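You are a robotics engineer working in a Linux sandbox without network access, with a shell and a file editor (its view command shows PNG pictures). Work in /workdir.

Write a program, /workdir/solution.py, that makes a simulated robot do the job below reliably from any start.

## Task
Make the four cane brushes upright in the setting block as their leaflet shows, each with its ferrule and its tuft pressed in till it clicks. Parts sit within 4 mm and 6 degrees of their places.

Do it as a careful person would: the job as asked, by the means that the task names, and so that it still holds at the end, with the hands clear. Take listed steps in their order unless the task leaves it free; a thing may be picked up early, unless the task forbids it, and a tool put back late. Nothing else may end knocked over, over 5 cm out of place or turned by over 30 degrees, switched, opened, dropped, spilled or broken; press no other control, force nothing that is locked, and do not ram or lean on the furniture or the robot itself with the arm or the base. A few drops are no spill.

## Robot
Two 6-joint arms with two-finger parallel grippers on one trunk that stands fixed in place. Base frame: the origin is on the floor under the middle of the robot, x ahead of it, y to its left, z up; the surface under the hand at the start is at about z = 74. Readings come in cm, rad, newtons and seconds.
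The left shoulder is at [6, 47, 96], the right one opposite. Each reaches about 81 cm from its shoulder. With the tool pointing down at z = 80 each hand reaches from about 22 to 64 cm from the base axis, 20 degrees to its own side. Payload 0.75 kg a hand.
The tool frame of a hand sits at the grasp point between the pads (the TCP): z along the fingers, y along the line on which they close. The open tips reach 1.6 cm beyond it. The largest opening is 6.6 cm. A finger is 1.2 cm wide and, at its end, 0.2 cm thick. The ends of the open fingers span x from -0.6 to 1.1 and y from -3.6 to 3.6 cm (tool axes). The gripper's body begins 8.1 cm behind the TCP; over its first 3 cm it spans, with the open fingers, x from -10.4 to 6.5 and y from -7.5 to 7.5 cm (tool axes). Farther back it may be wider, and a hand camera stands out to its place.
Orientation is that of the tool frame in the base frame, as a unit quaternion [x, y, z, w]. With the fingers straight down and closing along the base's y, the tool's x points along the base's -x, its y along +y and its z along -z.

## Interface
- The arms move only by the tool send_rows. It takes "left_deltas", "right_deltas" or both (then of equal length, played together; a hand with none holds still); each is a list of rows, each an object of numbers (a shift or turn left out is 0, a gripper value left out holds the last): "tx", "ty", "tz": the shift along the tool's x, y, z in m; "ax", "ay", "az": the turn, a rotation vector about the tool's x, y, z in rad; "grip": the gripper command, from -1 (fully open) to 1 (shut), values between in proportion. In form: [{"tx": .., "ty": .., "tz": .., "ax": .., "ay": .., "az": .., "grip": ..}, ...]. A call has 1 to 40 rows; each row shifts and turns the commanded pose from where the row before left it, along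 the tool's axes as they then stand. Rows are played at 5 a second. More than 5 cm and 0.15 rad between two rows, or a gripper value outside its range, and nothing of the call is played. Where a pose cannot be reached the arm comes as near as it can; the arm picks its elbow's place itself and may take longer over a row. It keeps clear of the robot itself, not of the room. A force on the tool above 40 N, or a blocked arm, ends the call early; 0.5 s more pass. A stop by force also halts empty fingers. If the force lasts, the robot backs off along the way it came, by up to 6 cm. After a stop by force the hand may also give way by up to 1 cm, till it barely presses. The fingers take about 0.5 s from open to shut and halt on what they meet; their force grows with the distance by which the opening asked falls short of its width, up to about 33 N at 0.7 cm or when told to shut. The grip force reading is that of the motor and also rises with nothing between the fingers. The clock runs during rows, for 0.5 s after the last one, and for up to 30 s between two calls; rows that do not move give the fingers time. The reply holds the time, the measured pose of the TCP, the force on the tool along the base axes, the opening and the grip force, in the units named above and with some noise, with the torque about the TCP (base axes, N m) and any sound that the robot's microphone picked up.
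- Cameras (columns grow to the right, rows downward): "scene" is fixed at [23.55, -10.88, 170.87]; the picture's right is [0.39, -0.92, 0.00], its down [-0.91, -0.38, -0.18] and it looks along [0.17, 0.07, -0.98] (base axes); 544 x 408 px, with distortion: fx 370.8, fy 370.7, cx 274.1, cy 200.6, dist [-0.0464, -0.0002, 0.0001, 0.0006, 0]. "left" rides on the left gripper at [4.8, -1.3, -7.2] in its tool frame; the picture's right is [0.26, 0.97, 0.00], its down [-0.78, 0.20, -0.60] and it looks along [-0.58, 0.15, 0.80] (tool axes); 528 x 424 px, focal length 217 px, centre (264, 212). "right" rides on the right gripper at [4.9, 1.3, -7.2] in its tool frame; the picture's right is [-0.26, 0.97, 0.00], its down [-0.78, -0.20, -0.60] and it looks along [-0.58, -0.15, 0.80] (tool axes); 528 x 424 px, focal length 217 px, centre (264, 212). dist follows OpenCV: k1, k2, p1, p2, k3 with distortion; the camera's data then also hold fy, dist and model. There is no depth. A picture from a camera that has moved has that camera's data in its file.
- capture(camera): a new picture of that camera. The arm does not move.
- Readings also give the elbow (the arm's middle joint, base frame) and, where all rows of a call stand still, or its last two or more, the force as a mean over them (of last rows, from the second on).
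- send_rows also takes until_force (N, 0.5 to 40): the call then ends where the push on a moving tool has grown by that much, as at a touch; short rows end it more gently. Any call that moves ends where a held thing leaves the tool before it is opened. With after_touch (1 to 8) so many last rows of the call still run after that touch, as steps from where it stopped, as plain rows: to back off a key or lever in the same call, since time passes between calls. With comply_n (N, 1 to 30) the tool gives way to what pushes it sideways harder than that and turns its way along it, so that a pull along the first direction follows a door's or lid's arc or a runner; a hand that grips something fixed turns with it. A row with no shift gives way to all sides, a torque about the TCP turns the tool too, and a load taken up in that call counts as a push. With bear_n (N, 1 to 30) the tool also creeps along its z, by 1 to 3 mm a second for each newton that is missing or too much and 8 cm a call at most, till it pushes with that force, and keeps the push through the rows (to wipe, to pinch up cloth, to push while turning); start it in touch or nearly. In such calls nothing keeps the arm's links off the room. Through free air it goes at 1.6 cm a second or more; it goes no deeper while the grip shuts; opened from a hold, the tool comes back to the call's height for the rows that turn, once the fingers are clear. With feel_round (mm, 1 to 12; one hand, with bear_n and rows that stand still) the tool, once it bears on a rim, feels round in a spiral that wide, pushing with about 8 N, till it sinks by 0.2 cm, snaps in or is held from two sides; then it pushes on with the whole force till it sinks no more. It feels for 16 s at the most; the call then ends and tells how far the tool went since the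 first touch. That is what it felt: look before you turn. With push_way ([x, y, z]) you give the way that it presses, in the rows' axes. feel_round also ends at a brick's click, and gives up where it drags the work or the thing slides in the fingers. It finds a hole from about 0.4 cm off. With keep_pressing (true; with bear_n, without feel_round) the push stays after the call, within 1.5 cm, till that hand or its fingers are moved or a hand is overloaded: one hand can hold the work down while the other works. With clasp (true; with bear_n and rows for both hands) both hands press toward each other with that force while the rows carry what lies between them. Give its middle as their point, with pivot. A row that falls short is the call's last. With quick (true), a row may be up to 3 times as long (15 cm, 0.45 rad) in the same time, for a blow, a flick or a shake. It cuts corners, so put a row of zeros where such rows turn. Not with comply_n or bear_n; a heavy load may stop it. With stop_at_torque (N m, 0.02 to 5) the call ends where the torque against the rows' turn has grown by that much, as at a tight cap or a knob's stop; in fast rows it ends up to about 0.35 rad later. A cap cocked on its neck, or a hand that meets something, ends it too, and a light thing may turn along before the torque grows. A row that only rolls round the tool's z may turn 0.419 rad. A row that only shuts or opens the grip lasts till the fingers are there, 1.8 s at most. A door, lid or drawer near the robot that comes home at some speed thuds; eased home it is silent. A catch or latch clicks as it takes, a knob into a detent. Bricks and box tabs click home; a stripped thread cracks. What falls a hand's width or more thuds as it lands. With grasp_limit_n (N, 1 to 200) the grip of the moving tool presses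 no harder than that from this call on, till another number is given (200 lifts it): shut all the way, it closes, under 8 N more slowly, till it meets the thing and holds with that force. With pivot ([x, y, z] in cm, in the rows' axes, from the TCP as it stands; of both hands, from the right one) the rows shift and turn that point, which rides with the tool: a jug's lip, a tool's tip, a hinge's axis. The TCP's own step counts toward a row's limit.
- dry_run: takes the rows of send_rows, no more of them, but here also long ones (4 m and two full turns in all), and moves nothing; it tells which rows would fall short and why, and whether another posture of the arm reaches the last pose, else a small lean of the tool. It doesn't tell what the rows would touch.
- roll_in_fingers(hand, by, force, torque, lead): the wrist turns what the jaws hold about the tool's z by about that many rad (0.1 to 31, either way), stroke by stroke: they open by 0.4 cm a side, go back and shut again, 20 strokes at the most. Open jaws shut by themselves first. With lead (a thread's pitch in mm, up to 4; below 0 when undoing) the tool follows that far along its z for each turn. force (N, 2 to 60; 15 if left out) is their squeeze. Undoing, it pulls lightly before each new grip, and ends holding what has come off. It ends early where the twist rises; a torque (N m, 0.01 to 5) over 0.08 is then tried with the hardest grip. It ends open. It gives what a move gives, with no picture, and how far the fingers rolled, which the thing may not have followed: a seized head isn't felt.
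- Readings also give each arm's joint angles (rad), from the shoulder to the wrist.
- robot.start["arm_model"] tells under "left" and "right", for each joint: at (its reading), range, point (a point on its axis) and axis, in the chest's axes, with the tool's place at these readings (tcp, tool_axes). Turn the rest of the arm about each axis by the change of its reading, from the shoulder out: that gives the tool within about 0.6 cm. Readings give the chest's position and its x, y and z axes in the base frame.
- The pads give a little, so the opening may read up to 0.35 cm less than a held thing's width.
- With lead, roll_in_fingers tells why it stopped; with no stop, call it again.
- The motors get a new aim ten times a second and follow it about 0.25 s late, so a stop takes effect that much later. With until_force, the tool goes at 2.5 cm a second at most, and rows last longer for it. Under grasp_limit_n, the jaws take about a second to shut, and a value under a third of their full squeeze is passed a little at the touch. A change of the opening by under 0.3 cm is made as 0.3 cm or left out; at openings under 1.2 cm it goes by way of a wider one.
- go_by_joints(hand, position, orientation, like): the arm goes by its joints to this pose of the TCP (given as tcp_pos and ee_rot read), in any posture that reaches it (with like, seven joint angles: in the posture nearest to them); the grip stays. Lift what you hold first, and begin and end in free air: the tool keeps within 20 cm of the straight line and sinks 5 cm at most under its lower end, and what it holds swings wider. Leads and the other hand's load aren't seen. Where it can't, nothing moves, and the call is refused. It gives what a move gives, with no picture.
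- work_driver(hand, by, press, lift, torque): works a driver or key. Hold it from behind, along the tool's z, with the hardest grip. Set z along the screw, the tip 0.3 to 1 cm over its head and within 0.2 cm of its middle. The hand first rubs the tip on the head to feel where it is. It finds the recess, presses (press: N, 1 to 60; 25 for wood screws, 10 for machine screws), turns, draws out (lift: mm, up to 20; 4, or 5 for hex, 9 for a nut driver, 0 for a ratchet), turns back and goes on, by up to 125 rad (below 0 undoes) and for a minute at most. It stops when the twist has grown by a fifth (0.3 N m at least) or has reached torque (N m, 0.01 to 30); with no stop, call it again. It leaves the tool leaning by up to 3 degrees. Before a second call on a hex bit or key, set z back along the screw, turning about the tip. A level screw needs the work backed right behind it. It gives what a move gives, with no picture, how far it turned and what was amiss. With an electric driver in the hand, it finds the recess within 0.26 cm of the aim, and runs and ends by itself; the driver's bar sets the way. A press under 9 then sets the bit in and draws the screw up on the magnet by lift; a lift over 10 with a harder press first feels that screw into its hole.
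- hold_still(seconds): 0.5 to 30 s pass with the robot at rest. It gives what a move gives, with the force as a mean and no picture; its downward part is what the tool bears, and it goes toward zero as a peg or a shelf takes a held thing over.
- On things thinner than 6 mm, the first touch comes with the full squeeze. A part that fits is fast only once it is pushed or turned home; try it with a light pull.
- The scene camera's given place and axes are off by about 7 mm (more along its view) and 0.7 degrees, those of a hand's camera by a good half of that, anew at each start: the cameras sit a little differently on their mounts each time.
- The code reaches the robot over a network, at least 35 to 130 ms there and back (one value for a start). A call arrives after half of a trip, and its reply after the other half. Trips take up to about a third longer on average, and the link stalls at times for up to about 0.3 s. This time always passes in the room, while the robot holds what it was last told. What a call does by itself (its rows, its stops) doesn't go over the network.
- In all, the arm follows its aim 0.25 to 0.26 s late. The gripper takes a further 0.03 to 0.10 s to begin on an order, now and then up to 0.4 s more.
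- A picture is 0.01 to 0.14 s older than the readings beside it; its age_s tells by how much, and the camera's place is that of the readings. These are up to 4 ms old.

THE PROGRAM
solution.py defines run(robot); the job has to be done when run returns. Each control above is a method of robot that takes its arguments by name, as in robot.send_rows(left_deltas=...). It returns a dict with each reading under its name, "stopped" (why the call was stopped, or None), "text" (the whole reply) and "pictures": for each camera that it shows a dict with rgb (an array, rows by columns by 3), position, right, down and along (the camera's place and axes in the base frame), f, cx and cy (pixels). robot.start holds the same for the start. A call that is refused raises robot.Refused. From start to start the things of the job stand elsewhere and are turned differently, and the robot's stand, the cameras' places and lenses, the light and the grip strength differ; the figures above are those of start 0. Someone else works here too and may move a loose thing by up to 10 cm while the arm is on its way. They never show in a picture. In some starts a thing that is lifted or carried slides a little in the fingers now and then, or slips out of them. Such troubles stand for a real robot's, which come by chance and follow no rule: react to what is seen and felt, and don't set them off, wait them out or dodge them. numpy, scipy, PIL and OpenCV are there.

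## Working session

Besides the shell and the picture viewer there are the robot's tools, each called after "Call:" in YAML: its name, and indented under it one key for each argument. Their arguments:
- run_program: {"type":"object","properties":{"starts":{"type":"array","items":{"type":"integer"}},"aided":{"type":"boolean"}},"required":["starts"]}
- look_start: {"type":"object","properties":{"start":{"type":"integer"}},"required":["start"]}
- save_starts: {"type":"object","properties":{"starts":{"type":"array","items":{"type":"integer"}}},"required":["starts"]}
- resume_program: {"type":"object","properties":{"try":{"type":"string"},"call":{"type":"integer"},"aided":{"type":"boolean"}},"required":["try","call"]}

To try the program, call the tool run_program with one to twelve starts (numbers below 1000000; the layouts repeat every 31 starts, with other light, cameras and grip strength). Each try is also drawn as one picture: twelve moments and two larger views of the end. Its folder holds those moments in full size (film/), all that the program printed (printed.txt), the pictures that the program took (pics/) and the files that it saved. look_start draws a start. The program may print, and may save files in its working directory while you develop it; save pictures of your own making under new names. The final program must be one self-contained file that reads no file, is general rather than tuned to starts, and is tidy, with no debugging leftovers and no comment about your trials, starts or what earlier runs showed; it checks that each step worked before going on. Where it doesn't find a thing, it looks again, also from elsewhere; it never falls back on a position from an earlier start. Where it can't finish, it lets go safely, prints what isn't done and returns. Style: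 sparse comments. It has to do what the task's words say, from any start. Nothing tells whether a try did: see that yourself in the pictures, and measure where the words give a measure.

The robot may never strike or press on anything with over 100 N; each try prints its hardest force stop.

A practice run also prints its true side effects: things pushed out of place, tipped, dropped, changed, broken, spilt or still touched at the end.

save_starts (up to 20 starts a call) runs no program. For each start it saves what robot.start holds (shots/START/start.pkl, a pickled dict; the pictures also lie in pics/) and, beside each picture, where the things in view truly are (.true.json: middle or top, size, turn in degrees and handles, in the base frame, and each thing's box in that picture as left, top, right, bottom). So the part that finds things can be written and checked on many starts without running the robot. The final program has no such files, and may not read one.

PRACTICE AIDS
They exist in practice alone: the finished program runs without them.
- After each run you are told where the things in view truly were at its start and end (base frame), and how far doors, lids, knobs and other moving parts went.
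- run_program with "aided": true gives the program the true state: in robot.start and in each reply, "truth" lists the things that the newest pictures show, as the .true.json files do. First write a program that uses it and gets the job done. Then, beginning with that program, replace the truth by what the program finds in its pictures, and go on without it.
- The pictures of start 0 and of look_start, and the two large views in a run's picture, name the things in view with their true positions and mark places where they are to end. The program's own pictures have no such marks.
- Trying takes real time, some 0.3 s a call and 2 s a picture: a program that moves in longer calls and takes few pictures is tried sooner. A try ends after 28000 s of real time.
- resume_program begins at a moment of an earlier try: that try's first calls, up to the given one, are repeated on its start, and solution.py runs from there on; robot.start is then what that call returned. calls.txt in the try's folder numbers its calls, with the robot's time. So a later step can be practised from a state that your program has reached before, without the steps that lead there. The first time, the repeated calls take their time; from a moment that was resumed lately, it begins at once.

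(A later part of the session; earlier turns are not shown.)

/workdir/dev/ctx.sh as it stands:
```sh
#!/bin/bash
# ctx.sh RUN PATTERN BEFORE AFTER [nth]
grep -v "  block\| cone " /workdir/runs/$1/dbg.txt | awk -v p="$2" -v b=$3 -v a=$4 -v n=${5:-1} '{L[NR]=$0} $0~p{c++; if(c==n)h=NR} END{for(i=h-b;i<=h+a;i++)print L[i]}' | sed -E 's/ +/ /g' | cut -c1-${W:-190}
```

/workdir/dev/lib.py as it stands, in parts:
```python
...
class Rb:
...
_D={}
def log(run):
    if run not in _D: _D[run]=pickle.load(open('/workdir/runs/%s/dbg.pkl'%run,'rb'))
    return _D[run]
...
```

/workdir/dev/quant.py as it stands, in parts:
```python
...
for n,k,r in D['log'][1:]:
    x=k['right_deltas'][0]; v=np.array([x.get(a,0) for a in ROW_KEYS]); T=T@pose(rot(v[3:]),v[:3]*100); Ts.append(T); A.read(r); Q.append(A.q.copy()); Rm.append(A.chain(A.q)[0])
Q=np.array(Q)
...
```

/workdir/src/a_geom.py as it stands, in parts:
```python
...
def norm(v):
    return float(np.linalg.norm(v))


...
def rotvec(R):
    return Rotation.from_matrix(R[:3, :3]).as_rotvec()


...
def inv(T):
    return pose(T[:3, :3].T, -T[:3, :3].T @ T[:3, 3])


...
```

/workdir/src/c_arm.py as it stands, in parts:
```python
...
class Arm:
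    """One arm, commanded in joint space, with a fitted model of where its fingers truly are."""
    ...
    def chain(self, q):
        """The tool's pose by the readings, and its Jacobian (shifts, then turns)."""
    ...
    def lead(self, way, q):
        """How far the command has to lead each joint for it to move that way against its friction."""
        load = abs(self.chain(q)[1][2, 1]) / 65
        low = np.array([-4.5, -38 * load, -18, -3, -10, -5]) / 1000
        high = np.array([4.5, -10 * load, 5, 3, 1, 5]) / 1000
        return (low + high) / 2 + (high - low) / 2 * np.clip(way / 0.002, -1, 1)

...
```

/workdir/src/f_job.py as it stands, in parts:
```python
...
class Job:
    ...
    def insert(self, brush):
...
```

```bash
cd /workdir; python3 dev/stat.py 034; awk '/===== tuft black/{f=1} f' runs/034_start97/dbg.txt | grep -E "ENTRY|CHECK|press|PRESSED|INSPECT|TEXT|sink|gap " | sed -E 's/ +/ /g' | cut -c1-200 | head -50
```

```text
start100: c+ c+ c+ c+ f+ f+ f+ f+ t+ t+ t+ t+
start101: c+ c+ c+ c+ f+ f!+ f+ f+ tp t+ t+ t+
start102: c+ cp c+ c+ f+ f+ f+ f+ t+ t-+ t+ t-+
start103: c+ c+ c+ c+ f+ f+ f+ f+ t+ t+ t+ t+
start116: c+ c+ c+ c+ f+ f+ f+ f+ t+ t-+ t+ t+
start93: c+ c+ c+ c+ f+ f+ f+ f+ t+ t+ t+ t+
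start94: c(thud', 'stop)!!!+ c+ c+ c+ f+ f+ f+ f+ t+ t+ t+ t+
start95: cp c+ c+ c+ f+ f+ f+ f+ t+ t+ t+ t+
start96: cp c+ c+ c+ f+ f+ f+ f+ t+ t+ t+ t+
start97: c+ c+ c+ c+ f+ f+ f+ f+ t+ t+ t+ tp?????!????!????!????!????!????!???!????!????!????!
start98: c+ c+ c+ c+ f+ f+ f+ f+ t+ t+ t+ t+
start99: c+ c+ c+ c-p f+ f+ f+ f+ t!+ t-+ t+ t+
cane presence [0.45 0.46 0.46 0.47 0.47] dz [-0.06 -0.05  0.04  0.04  0.05  0.07]
ferrule presence [0.71 0.73 0.75 0.75 0.77] dz [-0.08 -0.07  0.03  0.03  0.04  0.05]
tuft presence [0.65 0.67 0.69 0.69 0.69] dz [-0.19 -0.19  0.1   0.1   0.11  0.11]
{'redcane': [0.38, 0.56, 0.61], 'bluecane': [0.59, 0.63, 0.64], 'blackcane': [0.53, 0.54, 0.55], 'whitecane': [0.54, 0.59, 0.6], 'ferrule': [0.6, 0.66, 0.66], 'iristuft': [0.6, 0.62, 0.62], 'coconuttuft': [0.55, 0.56, 0.59], 'flaxtuft': [0.59, 0.62, 0.66], 'pinetuft': [0.68, 0.69, 0.69]}
check [0.27 0.27 0.28 0.28 0.3  0.38]
1414.4 #919 gap 1.56 [-0.04 0.01 2.44]
1450.3 #946 TEXT send_rows ['heard: snap']
1450.3 #947 ENTRY tuft 0 [0. 0. 0.] -4,0,-3/3 4,9,31/38 11,13,60/67 17,20,85/91 P [-0.03 0.06 -1.38] D 1.38 6.8 None None
1450.3 #949 CHECK [-0.06 0.02 -1.48]
1452.4 #950 sink [-0.01 0. -1.47] lag 0.34 [-4.6, -3.7, 10.3]
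1453.4 #951 sink [ 0.07 0.02 -1.46] lag 0.69 [-4.5, -3.4, 12.8]
1454.5 #952 press 3 [ 0.12 0.03 -1.47] [3.1, 2.2, 14.7] [ 0.3 -0.2 -0.1]
1455.9 #953 press 6 [ 0.12 0.02 -1.48] [-2.1, -2.3, 17.0] [ 0.3 -0.2 -0.1]
1457.2 #954 press 9 [ 0.12 0.02 -1.48] [-2.9, -2.7, 20.5] [ 0.3 -0.2 -0.2]
1458.6 #955 press 12 [ 0.11 0.03 -1.49] [-2.7, -3.7, 22.5] [ 0.4 -0.2 -0.1]
1460.0 #956 press 15 [ 0.07 0.06 -1.52] [-5.8, -5.5, 26.8] [ 0.4 -0. -0.2]
1461.3 #957 press 18 [ 0.08 -0.06 -1.61] [-3.1, -5.2, 30.0] [ 0.6 0.1 -0.4]
1462.7 #958 press 21 [ 0.03 0. -1.75] [-2.6, -3.4, 34.1] [ 0.8 0.4 -0.4]
1462.7 #959 PRESSED False 1.75 None None
1486.5 #972 INSPECT tuft 0.84 sup 0.57 [-0.01 0.03 0.02] 0.1 None
1517.3 #996 gap 1.56 [-0.21 0. 2.49]
1518.3 #997 sink [ 0.16 0.06 -1.27] lag 0.34 [-8.0, -9.1, 6.6]
1519.2 #998 sink [ 0.19 0.07 -1.28] lag 0.68 [-5.4, -6.2, 7.7]
1520.6 #999 press 3 [ 0.28 0.09 -1.28] [-3.4, -3.3, 9.1] [-0. -0.2 0.2]
1521.9 #1000 press 6 [ 0.29 0.06 -1.29] [-3.0, -4.1, 12.4] [ 0.1 -0.2 0.1]
1523.3 #1001 press 9 [ 0.33 0.07 -1.31] [-3.3, -1.9, 15.7] [ 0.2 -0.1 0.2]
1524.7 #1002 press 12 [ 0.4 0.11 -1.34] [-7.2, -7.6, 21.2] [ 0.4 -0. 0.3]
1526.0 #1003 press 15 [ 0.49 0.12 -1.36] [-4.3, -5.0, 24.3] [0.5 0.2 0.5]
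1527.4 #1004 press 18 [ 0.45 0.11 -1.88] [-6.6, -9.5, 27.5] [0.7 1.1 0.6]
1528.7 #1005 press 21 [ 0.46 0.08 -1.91] [-2.3, -4.3, 29.5] [0.7 1.1 0.5]
1530.1 #1006 press 24 [ 0.47 0.08 -1.93] [-0.4, -0.9, 32.6] [0.8 1.2 0.5]
1530.1 #1007 PRESSED False 1.93 None None
1556.3 #1018 INSPECT tuft 0.83 sup 0.53 [-0.03 0.03 0.02] 0.3 None
1576.7 #1032 gap 1.52 [ 0.05 -0. 2.48]
1577.7 #1033 sink [ 0.07 -0. -1.4 ] lag 0.35 [-6.8, -8.0, 8.4]
1578.6 #1034 sink [ 0.13 -0.01 -1.41] lag 0.69 [-6.3, -7.1, 9.5]
1580.0 #1035 press 3 [ 0.15 -0. -1.42] [-4.3, -6.0, 10.9] [ 0.1 -0.2 -0. ]
1581.3 #1036 press 6 [ 0.22 0.05 -1.41] [-6.2, -6.5, 13.5] [ 0.4 -0.2 -0.1]
1582.7 #1037 press 9 [ 0.36 0.07 -1.45] [-5.5, -6.5, 17.4] [ 0.4 -0. -0.2]
1584.0 #1038 press 12 [ 0.43 0.09 -1.46] [1.7, 1.5, 19.9] [ 0.5 -0. 0.1]
1585.4 #1039 press 15 [ 0.46 0.1 -1.65] [-1.2, -1.5, 22.5] [0.7 0.5 0.3]
1586.8 #1040 press 18 [ 0.45 0.07 -1.82] [-7.7, -10.1, 28.3] [0.8 0.9 0.1]
1588.1 #1041 press 21 [ 0.47 0.05 -1.85] [-0.6, -1.2, 28.8] [0.7 1. 0.2]
1589.5 #1042 press 24 [ 0.47 0.02 -1.89] [-5.0, -5.0, 34.1] [0.6 1. 0.3]
1589.5 #1043 PRESSED False 1.89 None None
1615.7 #1054 INSPECT tuft 0.82 sup 0.57 [-0.04 0.03 0.02] 0.2 None
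1635.0 #1068 gap 1.56 [-0.05 0. 2.49]
1636.0 #1069 sink [ 0.04 0.14 -1.32] lag 0.34 [-0.8, -0.5, 4.8]
1637.0 #1070 sink [ 0.11 0.02 -1.31] lag 0.69 [-6.7, -7.5, 8.3]
1638.3 #1071 press 3 [ 0.13 0.03 -1.31] [-6.3, -6.0, 10.3] [ 0.1 -0.2 0.1]
1639.7 #1072 press 6 [ 0.15 0.04 -1.32] [-4.8, -5.6, 13.8] [-0. -0.1 0.1]
1641.0 #1073 press 9 [ 0.25 0.07 -1.37] [-4.3, -5.4, 15.2] [ 0.2 -0.1 0. ]
1642.4 #1074 press 12 [ 0.43 0.08 -1.4 ] [-4.8, -6.5, 18.7] [0.2 0.3 0.3]
1643.8 #1075 press 15 [ 0.45 0.08 -1.4 ] [-5.1, -5.6, 24.2] [0.3 0.2 0.3]
1645.1 #1076 press 18 [ 0.48 0.03 -1.65] [-2.7, -5.1, 25.5] [0.5 0.8 0.4]
```

View /workdir/runs/034_start97/film.png

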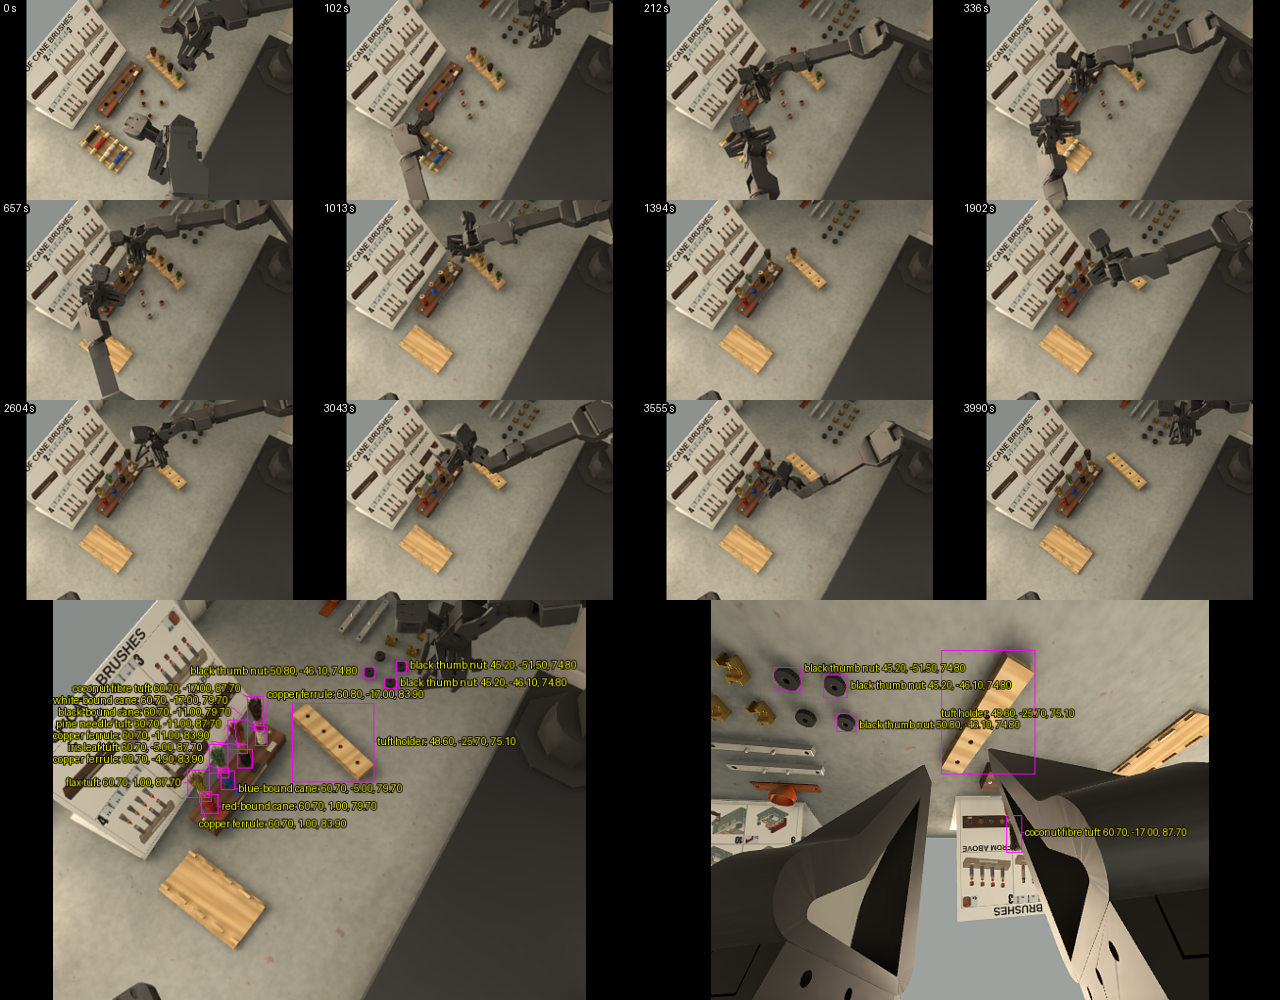

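```bash
cd /workdir && W=150 dev/ctx.sh 034_start94 "held thing left" 5 30 | grep -v found; echo; grep -B34 "does not get to" runs/034_start99/dbg.txt | grep cone | sed -E 's/ +/ /g' | cut -c1-130 | tail -12
```

```text
 95.1 #45 part red cane sup 0.69 n 77 [0.64 1. ] [ 0.5 -0.1 -0.7 0.2 0.5 -0.4] [55.31 19.32 75.54]/[-11.7 -78.3 0.1] None
 99.3 #49 part red cane sup 0.65 n 145 [0.6 1. ] [ 1.1 -0.2 -0.7 0.2 0.5 -0.2] [55.31 19.32 75.61]/[-11.7 -78.3 -0.2] None
 102.5 #52 part red cane sup 0.64 n 213 [0.55 1. ] [ 1.3 -0.3 -0.7 0.2 0.4 -0.2] [55.31 19.31 75.63]/[-11.6 -78.4 -0.3] None
 105.7 #54 gap 1.76 [0.02 0.22 3.83]
 108.5 #56 held red cane 0 0.64 [0.55 0.94] [ 4.06 -0.05 1.17] s 3.64 [55.11 19.31 79.88]/[-11.3 -78.7 -0.2] None
 111.1 #57 TEXT send_rows ['heard: thud', 'stopped in row 2 (left hand): the held thing left the tool; the commanded pose is now the measured one']
 111.1 #57 TROUBLE the left arm stopped in row 2 (left hand): the held thing left the tool; the commanded pose is now the measured one
 127.2 #67 examined red cane [0.38 0.12 0.1 ] [54.7 19.39 83.8 ]/[-11.6 -78.4 -0.1] [55.44 26.89 74.96]/[-20.3 -69.6 1. ] None
 212.6 #101 examined red cane [0.56 0.16] [55.36 26.95 74.98]/[-18.2 -71.8 0.5] [54.96 26.87 75.57]/[-17.5 -72.5 0.4] None
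 212.6 #101 take left red cane 0.6 (90, 180, 3.8, array([ 0.42, 0.88, 1.17, 0.05, 1.13, -1.44]))
 222.7 #105 part red cane sup 0.58 n 64 [0.65 1. ] [-1. 0.3 -2.1 -0.2 -0. -0.3] [55.42 26.65 75.45]/[-22.3 -67.7 1. ] None
 227.9 #109 part red cane sup 0.52 n 114 [0.58 1. ] [-2.2 0.8 -2.1 -0.3 -0. -0. ] [55.4 26.65 75.4 ]/[-22.2 -67.7 1.8] None
 231.0 #112 part red cane sup 0.45 n 151 [0.56 1. ] [-2.9 1. -2. -0.5 -0.5 -0.7] [55.32 26.46 75.24]/[-22.1 -67.7 2.2] None
 234.4 #114 gap 1.76 [-0.03 -0.08 3.85]
 237.4 #116 held red cane 0 0.50 [0.53 0.94] [ 4.35 -0.06 0.88] s 3.92 [55.9 26.37 80.69]/[-21.5 -68.1 4.1] None
 248.7 #120 held red cane 1 0.16 [0.29 0.89] [3.94 0.01 1.32] s 3.53 [44.44 -0.01 85.71]/[-1.4 -0. 88.6] None
 248.7 #120 take right red cane 0.6 (50, 103, 3.8, array([ 0.65, 0.71, 1.14, 0.95, 1.07, -1.49]))
 258.3 #124 part red cane sup 0.14 n 11 [0.11 0.75] [-0.6 -0.7 -0. -0.7 -1. 1.5] [44.21 -0.65 86.45]/[-2.5 0.9 87.3] None
 258.3 #124 TROUBLE the red cane is not where it was
 271.4 #132 held red cane 0 0.17 [0.28 0.92] [3.94 0.02 1.27] s 3.52 [44.42 0.42 85.34]/[-2.2 0.8 87.7] None
 271.4 #132 take right red cane 0.5 (50, 94, 3.8, array([ 0.68, 0.65, 1.25, 0.94, 0.89, -1.42]))
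 278.1 #136 part red cane sup 0.08 n 5 [0.18 0.69] [ 0.3 -0.5 0. 0.3 0.2 -1. ] [44.69 0.58 84.83]/[-3.1 0.3 86.9] None
 278.1 #136 TROUBLE the red cane is not where it was
 322.1 #157 examined red cane [0.79 0.02] [32.5 5.33 75.26]/[ 59.6 -30.3 1.9] [32.36 5.36 74.91]/[ 59.3 -30.7 -1.2] None
 322.1 #157 take left red cane 1.2 (90, -148, 3.8, array([0.92, 0.83, 1.28, 0.1 , 1.05, 0.37]))
 328.4 #161 part red cane sup 0.61 n 68 [0.75 1. ] [-1.1 -1.8 0.3 -0.3 0.3 0.1] [32.21 5.43 74.78]/[ 59.9 -30.1 -0. ] None
 333.7 #165 part red cane sup 0.64 n 143 [0.75 1. ] [-1.8 -3. 0.3 -0.3 0.4 0.4] [32.2 5.44 74.73]/[ 59.9 -30.1 0.8] None

1113.7 #725 cone 0 miss [-0.68 0.36 -0.07] rot [0.4 1.2 6.9] [ 1. 65. -100. 93. -89. 12.] 
1114.6 #726 cone 0 miss [-0.69 0.41 -0.06] rot [0.5 1.1 6.9] [ 0. 65. -101. 96. -89. 8.] 
1121.3 #730 cone 2.2 miss [-1.18 0.44 0.02] rot [0.5 2.7 7. ] [ 5. 73. -93. 59. -91. 56.] [-0. -0.11 1. ]
1123.0 #731 cone 1.2 miss [-1.12 0.6 -0.09] rot [0.5 2.8 7. ] [ 4. 68. -94. 70. -91. 43.] 
1124.2 #733 cone 0.5 miss [-1.21 0.57 0.07] rot [0.5 2.5 6.9] [ 2. 68. -96. 74. -88. 37.] 
1125.7 #734 cone 0 miss [-1.24 0.61 -0.08] rot [0.5 2.6 6.9] [ 1. 65. -97. 77. -88. 31.] 
1126.7 #735 cone 0 miss [-1.17 0.77 -0.09] rot [0.6 2.5 7. ] [ 0. 62. -95. 81. -88. 27.] 
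1133.0 #739 cone 2.2 miss [-0.74 0.29 0.03] rot [0.2 2.2 7. ] [ 7. 73. -93. 62. -93. 55.] [-0. -0.11 1. ]
1134.7 #740 cone 1.2 miss [-0.68 0.38 -0.2 ] rot [0.2 2.3 7.1] [ 6. 64. -94. 78. -94. 37.] 
1135.9 #742 cone 0.5 miss [-0.91 0.4 0.31] rot [0.1 1.9 7. ] [ 1. 67. -96. 74. -89. 37.] 
1137.4 #743 cone 0 miss [-0.89 0.39 -0.09] rot [0.1 2. 7. ] [ 2. 64. -100. 87. -90. 23.] 
1138.4 #744 cone 0 miss [-0.83 0.6 -0.07] rot [0.4 1.9 6.8] [ 1. 63. -97. 85. -91. 18.] 
```

```bash
cd /workdir && awk '/===== tuft blue/{f=1} f' runs/034_start99/dbg.txt | grep -v "  block" | head -24 | sed -E 's/ +/ /g' | cut -c1-150; cat > /tmp/m.py <<'E'
import sys; sys.path.insert(0,'/workdir/dev')
from lib import *
D=log('034_start99')
for m in D['moves']:
    if 672<m['n']<703: print(m['n'],m['side'][0],len(m['cs']),m['q0'],m['q'],((m['c']-m['q'])*1000).round(),D['log'][m['n']-1][2].get('right_ft_force'))
E
python3 /tmp/m.py; python3 dev/show.py 034_start94 116 120 124 132 136 101 -s 0.8
```

```text
1045.1 #687 ===== tuft blue
1057.4 #693 examined iris tuft [0.65 0.31 0.26 0.17 0.13 0.07] [ 35.04 -22.79 74.91]/[-0.8 0.6 89. ] [ 34.91 -22.59 74.92]/[ 0.4 0.8 89.1] None
1057.4 #693 take right iris tuft 2.2 (45, -17, 5.6, array([ 1.09, 0.48, 2.22, 1.84, -0.82, -0.68]))
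1078.7 #699 part iris tuft sup 0.32 n 21 [0.57 1. ] [ 1.1 -0.2 -0. 1.5 -0.6 0.6] [ 35.51 -22.81 75.01]/[ 0.4 0.2 89.6] None
1084.6 #703 part iris tuft sup 0.44 n 58 [0.45 1. ] [ 1.2 -0.9 0. 0.3 -0.3 0.3] [ 35.05 -22.7 74.97]/[-0.1 0.1 89.9] None
1084.6 #703 cone 2.2 miss [-0.46 0.56 0.38] rot [0.8 2. 7.2] [ -1. 71. -85. 55. -91. 48.] [0.19 0.25 1. ]
1086.9 #704 cone 1.2 miss [-0.43 0.47 -0. ] rot [1. 1.9 7.4] [ 1. 67. -82. 77. -91. 33.] 
1088.3 #706 part iris tuft sup 0.42 n 84 [0.47 1. ] [ 1.2 -1. 0. 0.2 -0.3 0.8] [ 35. -22.69 75.04]/[-0.1 0.1 89.8] None
1088.3 #706 cone 0.5 miss [-0.53 0.2 -0.03] rot [1. 2. 7.3] [ -1. 68. -85. 83. -87. 24.] 
1089.8 #707 cone 0 miss [-0.44 0.22 -0.06] rot [0.9 2.1 7.2] [ 1. 66. -84. 85. -87. 23.] 
1090.7 #708 cone 0 miss [-0.45 0.21 -0.08] rot [0.9 2.1 7.2] [ 1. 65. -84. 86. -87. 23.] 
1097.4 #712 part iris tuft sup 0.39 n 76 [0.45 1. ] [ 1.1 -1.5 0. 0.5 -0.4 0.5] [ 35.13 -22.72 75.01]/[-0.4 0.2 89.5] None
1097.4 #712 cone 2.2 miss [-1.05 0.23 0.01] rot [0.4 2.4 7.2] [ 6. 74. -96. 62. -95. 51.] [-0. -0.11 1. ]
1099.1 #713 cone 1.2 miss [-0.94 0.47 -0.06] rot [0.4 2.5 7.2] [ 4. 70. -98. 71. -94. 40.] 
1100.3 #715 part iris tuft sup 0.40 n 78 [0.58 1. ] [ 1. -1.7 0. 1.3 -0.6 0.1] [ 35.47 -22.82 74.94]/[-0.5 0.2 89.4] None
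1100.3 #715 cone 0.5 miss [-1.29 0.69 0.15] rot [0.4 2.5 7.3] [ 1. 70. -96. 72. -91. 38.] 
1101.8 #716 cone 0 miss [-1.31 0.58 -0.02] rot [0.4 2.6 7.2] [ 1. 69. -99. 78. -90. 31.] 
1102.7 #717 cone 0 miss [-1.3 0.62 -0.06] rot [0.4 2.6 7.2] [ 1. 68. -101. 82. -91. 27.] 
1109.1 #721 part iris tuft sup 0.34 n 68 [0.61 1. ] [ 1.1 -2.5 0. 1.6 -0.7 0.5] [ 35.61 -22.83 75. ]/[-1. 0.1 89. ] None
1109.1 #721 cone 2.2 miss [-1.07 0.37 0.01] rot [0.5 2.4 7. ] [ 4. 70. -98. 74. -94. 34.] [-0. -0.11 1. ]
1110.8 #722 cone 1.2 miss [-0.98 0.55 -0.07] rot [0.5 2.5 7. ] [ 3. 66. -98. 82. -93. 26.] 
1112.0 #724 part iris tuft sup 0.57 n 112 [0.5 1. ] [ 1.6 -0.3 -0. 0.7 -0.5 -1.2] [ 35.2 -22.74 74.74]/[ 0.3 -0.1 89.7] None
1112.0 #724 cone 0.5 miss [-0.67 0.42 0.4 ] rot [0.4 1.1 6.9] [ 0. 69. -101. 85. -90. 19.] 
1113.7 #725 cone 0 miss [-0.68 0.36 -0.07] rot [0.4 1.2 6.9] [ 1. 65. -100. 93. -89. 12.] 
673 r 1 [ 0.63  0.71  1.34 -0.74  0.58  1.13] [ 0.64  0.71  1.35 -0.75  0.57  1.15] [ -4. -22.  19.  -4.  -7.  -9.] [2.3, 1.8, 3.3]
674 r 1 [ 0.64  0.71  1.35 -0.75  0.57  1.15] [ 0.64  0.72  1.36 -0.75  0.57  1.15] [ -4. -17.  19.   2.  -3.  -9.] [1.0, 1.3, 5.2]
675 r 1 [ 0.64  0.72  1.36 -0.75  0.57  1.15] [ 0.63  0.72  1.36 -0.76  0.56  1.15] [-1. -3. 24.  9.  0. -4.] [-1.7, -1.5, 10.9]
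676 r 1 [ 0.63  0.72  1.36 -0.76  0.56  1.15] [ 0.63  0.72  1.36 -0.76  0.56  1.16] [-1.  7. 29. 14.  5. -4.] [1.9, 1.7, 14.3]
677 r 1 [ 0.63  0.72  1.36 -0.76  0.56  1.16] [ 0.63  0.72  1.36 -0.76  0.56  1.16] [ 1. 15. 33. 18.  7. -6.] [-6.1, -3.9, 17.5]
679 r 1 [ 0.63  0.72  1.36 -0.76  0.56  1.16] [ 0.63  0.72  1.34 -0.75  0.57  1.16] [  0. -26.  10.  -8. -14.  -1.] [-9.6, -8.2, 1.5]
680 r 0 [ 0.63  0.72  1.34 -0.75  0.57  1.16] [ 0.63  0.72  1.34 -0.76  0.56  1.16] [  0. -26.  11.  -1.  -4.  -4.] [0.0, -0.8, 3.2]
681 r 2 [ 0.63  0.72  1.34 -0.76  0.56  1.16] [ 0.67  0.64  1.46 -0.81  0.56  1.25] [  2. -50.  19. -10.  -2.  -0.] [11.3, 7.6, -3.4]
682 r 4 [ 0.67  0.64  1.46 -0.81  0.56  1.25] [ 0.77  0.64  1.28 -0.81  0.97  1.47] [ -1. -25.   1.  -4.  -0.  -7.] [-9.4, -7.7, 0.1]
683 r 0 [ 0.77  0.64  1.28 -0.81  0.97  1.47] [ 0.77  0.64  1.28 -0.81  0.98  1.47] [ -1. -26.   2.  -4.  -4.  -7.] [-8.6, -9.4, -0.2]
685 r 14 [ 0.77  0.64  1.28 -0.81  0.98  1.47] [ 0.4   0.46  1.63  0.56  0.35 -0.78] [ -8. -42.   4.  12.   6. -20.] [10.9, 5.8, -3.0]
686 r 0 [ 0.4   0.46  1.63  0.56  0.35 -0.78] [ 0.4   0.46  1.63  0.56  0.35 -0.78] [ -8. -41.   4.  12.   6. -20.] [10.0, 5.3, -2.4]
688 r 19 [ 0.4   0.45  1.63  0.56  0.35 -0.78] [ 0.95 -0.13  2.39 -0.61  0.58  1.21] [  2. -36.   3.  17.  21. -29.] [5.6, 5.3, -1.8]
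689 r 0 [ 0.95 -0.13  2.39 -0.61  0.58  1.21] [ 0.95 -0.13  2.4  -0.62  0.58  1.21] [  1. -36.   1.  20.  20. -31.] [6.3, 6.2, -2.0]
691 r 11 [ 0.95 -0.13  2.39 -0.62  0.58  1.22] [ 0.39 -0.08  2.33  0.63  0.61 -1.33] [-18. -15. -18. -10.  26.  -5.] [-6.8, -1.6, 0.6]
692 r 0 [ 0.39 -0.08  2.33  0.63  0.61 -1.33] [ 0.39 -0.08  2.33  0.63  0.61 -1.33] [-17. -15. -18. -12.  26.  -4.] [-6.2, -0.9, 0.7]
694 r 0 [ 0.39 -0.08  2.33  0.63  0.61 -1.33] [ 0.39 -0.08  2.32  0.63  0.61 -1.33] [-17. -16. -15. -12.  25.  -2.] [-6.2, -1.4, -0.1]
695 r 4 [ 0.39 -0.08  2.32  0.63  0.61 -1.33] [ 0.39 -0.36  1.93  0.38  1.21 -0.92] [-16. -13. -36.   5.  29.  -8.] [-0.8, 1.0, -5.6]
696 r 19 [ 0.39 -0.36  1.93  0.38  1.21 -0.92] [ 1.07 -0.23  2.1   2.36 -1.15 -1.68] [ 47.  70. -36. -47. -99. 171.] [1.0, 2.0, 1.9]
697 r 4 [ 1.07 -0.23  2.1   2.36 -1.15 -1.68] [ 1.07  0.23  2.32  1.92 -0.76 -0.95] [  11.   76.  -74.   37. -102.   84.] [0.2, 1.2, 3.0]
698 r 0 [ 1.07  0.23  2.32  1.92 -0.76 -0.95] [ 1.07  0.24  2.32  1.92 -0.76 -0.95] [  11.   73.  -74.   40. -103.   82.] [0.6, 1.4, 3.2]
700 r 2 [ 1.07  0.23  2.32  1.92 -0.76 -0.95] [ 1.06  0.28  2.24  1.94 -0.77 -0.98] [  -1.   67.  -92.   39. -103.   73.] [-3.0, -6.6, 2.9]
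701 r 2 [ 1.06  0.28  2.24  1.94 -0.77 -0.98] [ 1.07  0.32  2.26  1.87 -0.75 -0.89] [   4.   70.  -91.   46. -101.   60.] [-3.4, -5.2, 3.8]
702 r 2 [ 1.07  0.32  2.26  1.87 -0.75 -0.89] [ 1.07  0.37  2.26  1.81 -0.74 -0.8 ] [  1.  70. -85.  58. -93.  47.] [-0.6, -0.7, 3.8]
```

View /workdir/v/m.png

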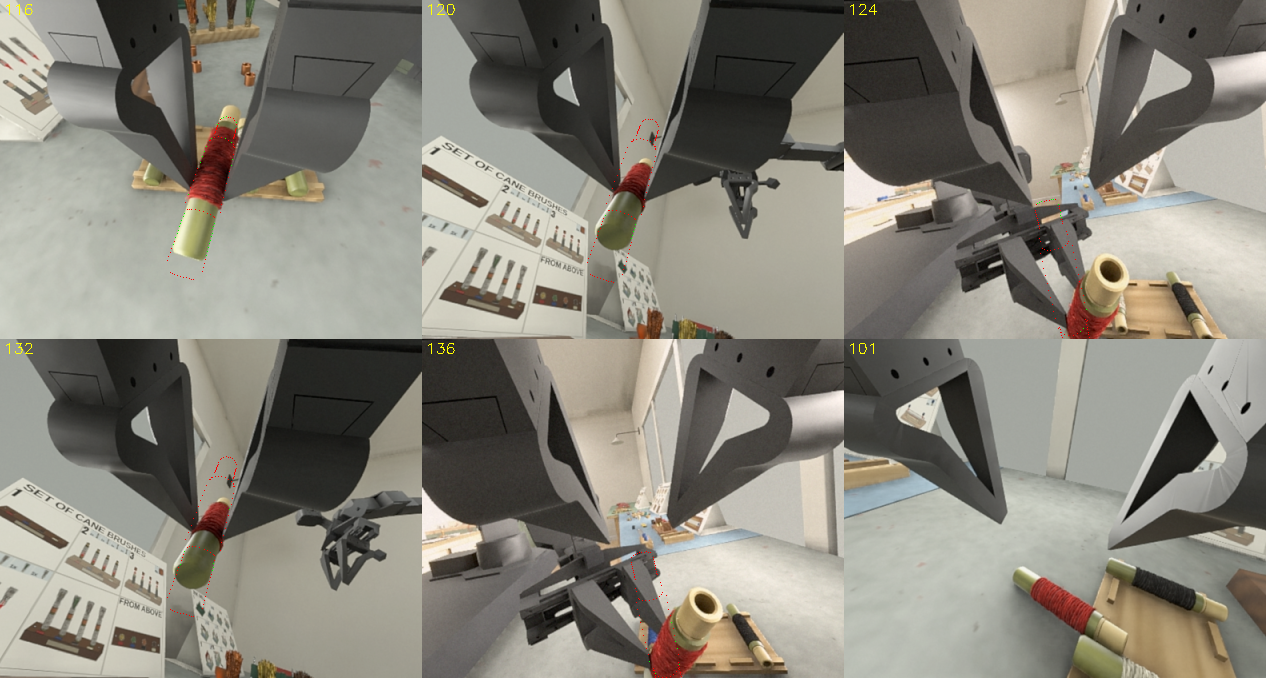

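```bash
cd /workdir && cat > /tmp/m.py <<'E'
import sys; sys.path.insert(0,'/workdir/dev')
from lib import *
import lib
D=log('034_start99'); print(repr(D['log'][695][2]['text'][-300:]), len(D['log'][695][1]['right_deltas']), D['log'][695][2]['time_s']-D['log'][694][2]['time_s'])
A={s:Arm(Rb(1),s) for s in ('left','right')}
R=[]
for d in sorted(glob.glob('/workdir/runs/034_start*')):
    n=d.split('/')[-1]; D=log(n); M=D['moves']
    for a,m in zip(M,M[1:]):
        if len(m['cs'])==0 and len(a['cs'])>0 and len(D['log'][m['n']-1][1].get(m['side']+'_deltas',[]))==1:
            arm=A[m['side']]; r=m['c']-m['q']-arm.lead(np.zeros(6),m['q']); P,Q=arm.chain(m['c']-arm.lead(np.zeros(6),m['q']))[0],arm.chain(m['q'])[0]
            R.append((norm(P[:3,3]-Q[:3,3]),norm(rotvec(P@inv(Q))),n[-3:],m['n'],m['side'][0],(r*1000).round()))
    del lib._D[n]
print(len(R),np.percentile([r[0] for r in R],[50,90,99]),np.percentile([r[1] for r in R],[50,90,99])*1000)
for r in sorted(R,key=lambda r:-r[1])[:14]: print('%.1f %.3f'%r[:2],*r[2:])
print()
for r in sorted(R,key=lambda r:-r[0])[:8]: print('%.1f %.3f'%r[:2],*r[2:])
E
python3 /tmp/m.py; cat dev/swung.py
```

```text
" 5.54\nright_gripper_force: 0.1\nright_joint angles: [1.068, -0.225, 0.0, 2.098, 2.363, -1.15, -1.677]\nright_elbow: [5.6, -47.79, 126.61]\nright joints allow a turn about the tool's z of: [4.712, -1.396]\nchest position: [0.02, -0.01, 96.0]\nchest axes: [[1.0, 0.0, 0.0], [0.0, 1.0, 0.0], [0.0, 0.0, 1.0]]" 38 8.5
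1697 [0.54 0.95 1.81] [ 9.37 18.28 36.48]
1.2 0.139 t99 698 r [ 11.  86. -68.  40. -99.  82.]
1.0 0.136 t99 750 r [  63.   51.  -25. -168.  -34.  313.]
2.3 0.049 t94 261 l [ 9. 27. 19.  3. -1.  9.]
2.0 0.047 t94 447 l [ 9. 21. 21.  5. -3. 14.]
2.1 0.044 t94 97 l [-7. 31. 10. -9.  2.  5.]
2.1 0.043 t94 175 l [-6. 29. 12. -3. -2.  7.]
1.7 0.042 t94 432 l [-7. 27.  3.  5. 13. -7.]
1.5 0.042 t94 160 l [ -8.  29.  -4.  18.  14. -13.]
2.0 0.039 t94 283 l [-7. 33. -6. -8. 10. 12.]
1.5 0.039 t94 246 l [-7. 28. -0.  5. 11. -6.]
1.8 0.039 t97 1969 r [-11.  40. -22.   5.  12. -17.]
0.8 0.039 t94 314 l [ -4.  17.  -1. -11.  20.  12.]
1.8 0.039 t94 349 l [ 9. 21. 17. 10. -1.  4.]
1.7 0.038 t94 104 l [-6. 28.  0. -4. 10. -1.]

2.3 0.049 t94 261 l [ 9. 27. 19.  3. -1.  9.]
2.1 0.044 t94 97 l [-7. 31. 10. -9.  2.  5.]
2.1 0.043 t94 175 l [-6. 29. 12. -3. -2.  7.]
2.1 0.031 t97 1978 r [ -4.  47. -27.   6.   5. -13.]
2.1 0.032 t97 2088 r [  4.  39. -11.   3.  -1.  -6.]
2.0 0.031 t94 88 l [-1. 31.  1.  9. -1. -5.]
2.0 0.035 t94 332 l [-7. 31.  1.  1.  5. -5.]
2.0 0.047 t94 447 l [ 9. 21. 21.  5. -3. 14.]
exec(open('dev/lib.py').read()); cv2.setNumThreads(1)
def near(*a): return ''
def fmt(T): return '%s/%s'%(T[:3,3],np.degrees(np.arcsin(T[:3,2])).round(1))
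class A: pass
for run,i,shape,col in [('032_start29',160,CANE,'blue'),('032_start29',187,CANE,'blue'),('032_start29',205,CANE,'blue')]:
    D=log(run); V=logged(run,i); fs=[f for f in D['fits'] if f['id']==i and f['k'][0]=='Turned']
    tool=fs[0]['VT']@inv(V.info['mount']); V.T=fs[0]['VT']; a=A(); a.taken=inv(tool)@fs[0]['guess']; a.part=Part(shape,col,None); a.gap=1.7; a.T=tool; J=A(); J.left=a
    t=time.time()
    try: Job.measure_held(J,a,V)
    except Trouble as e: print(e, a.held[2,2])
    print(time.time()-t)
```

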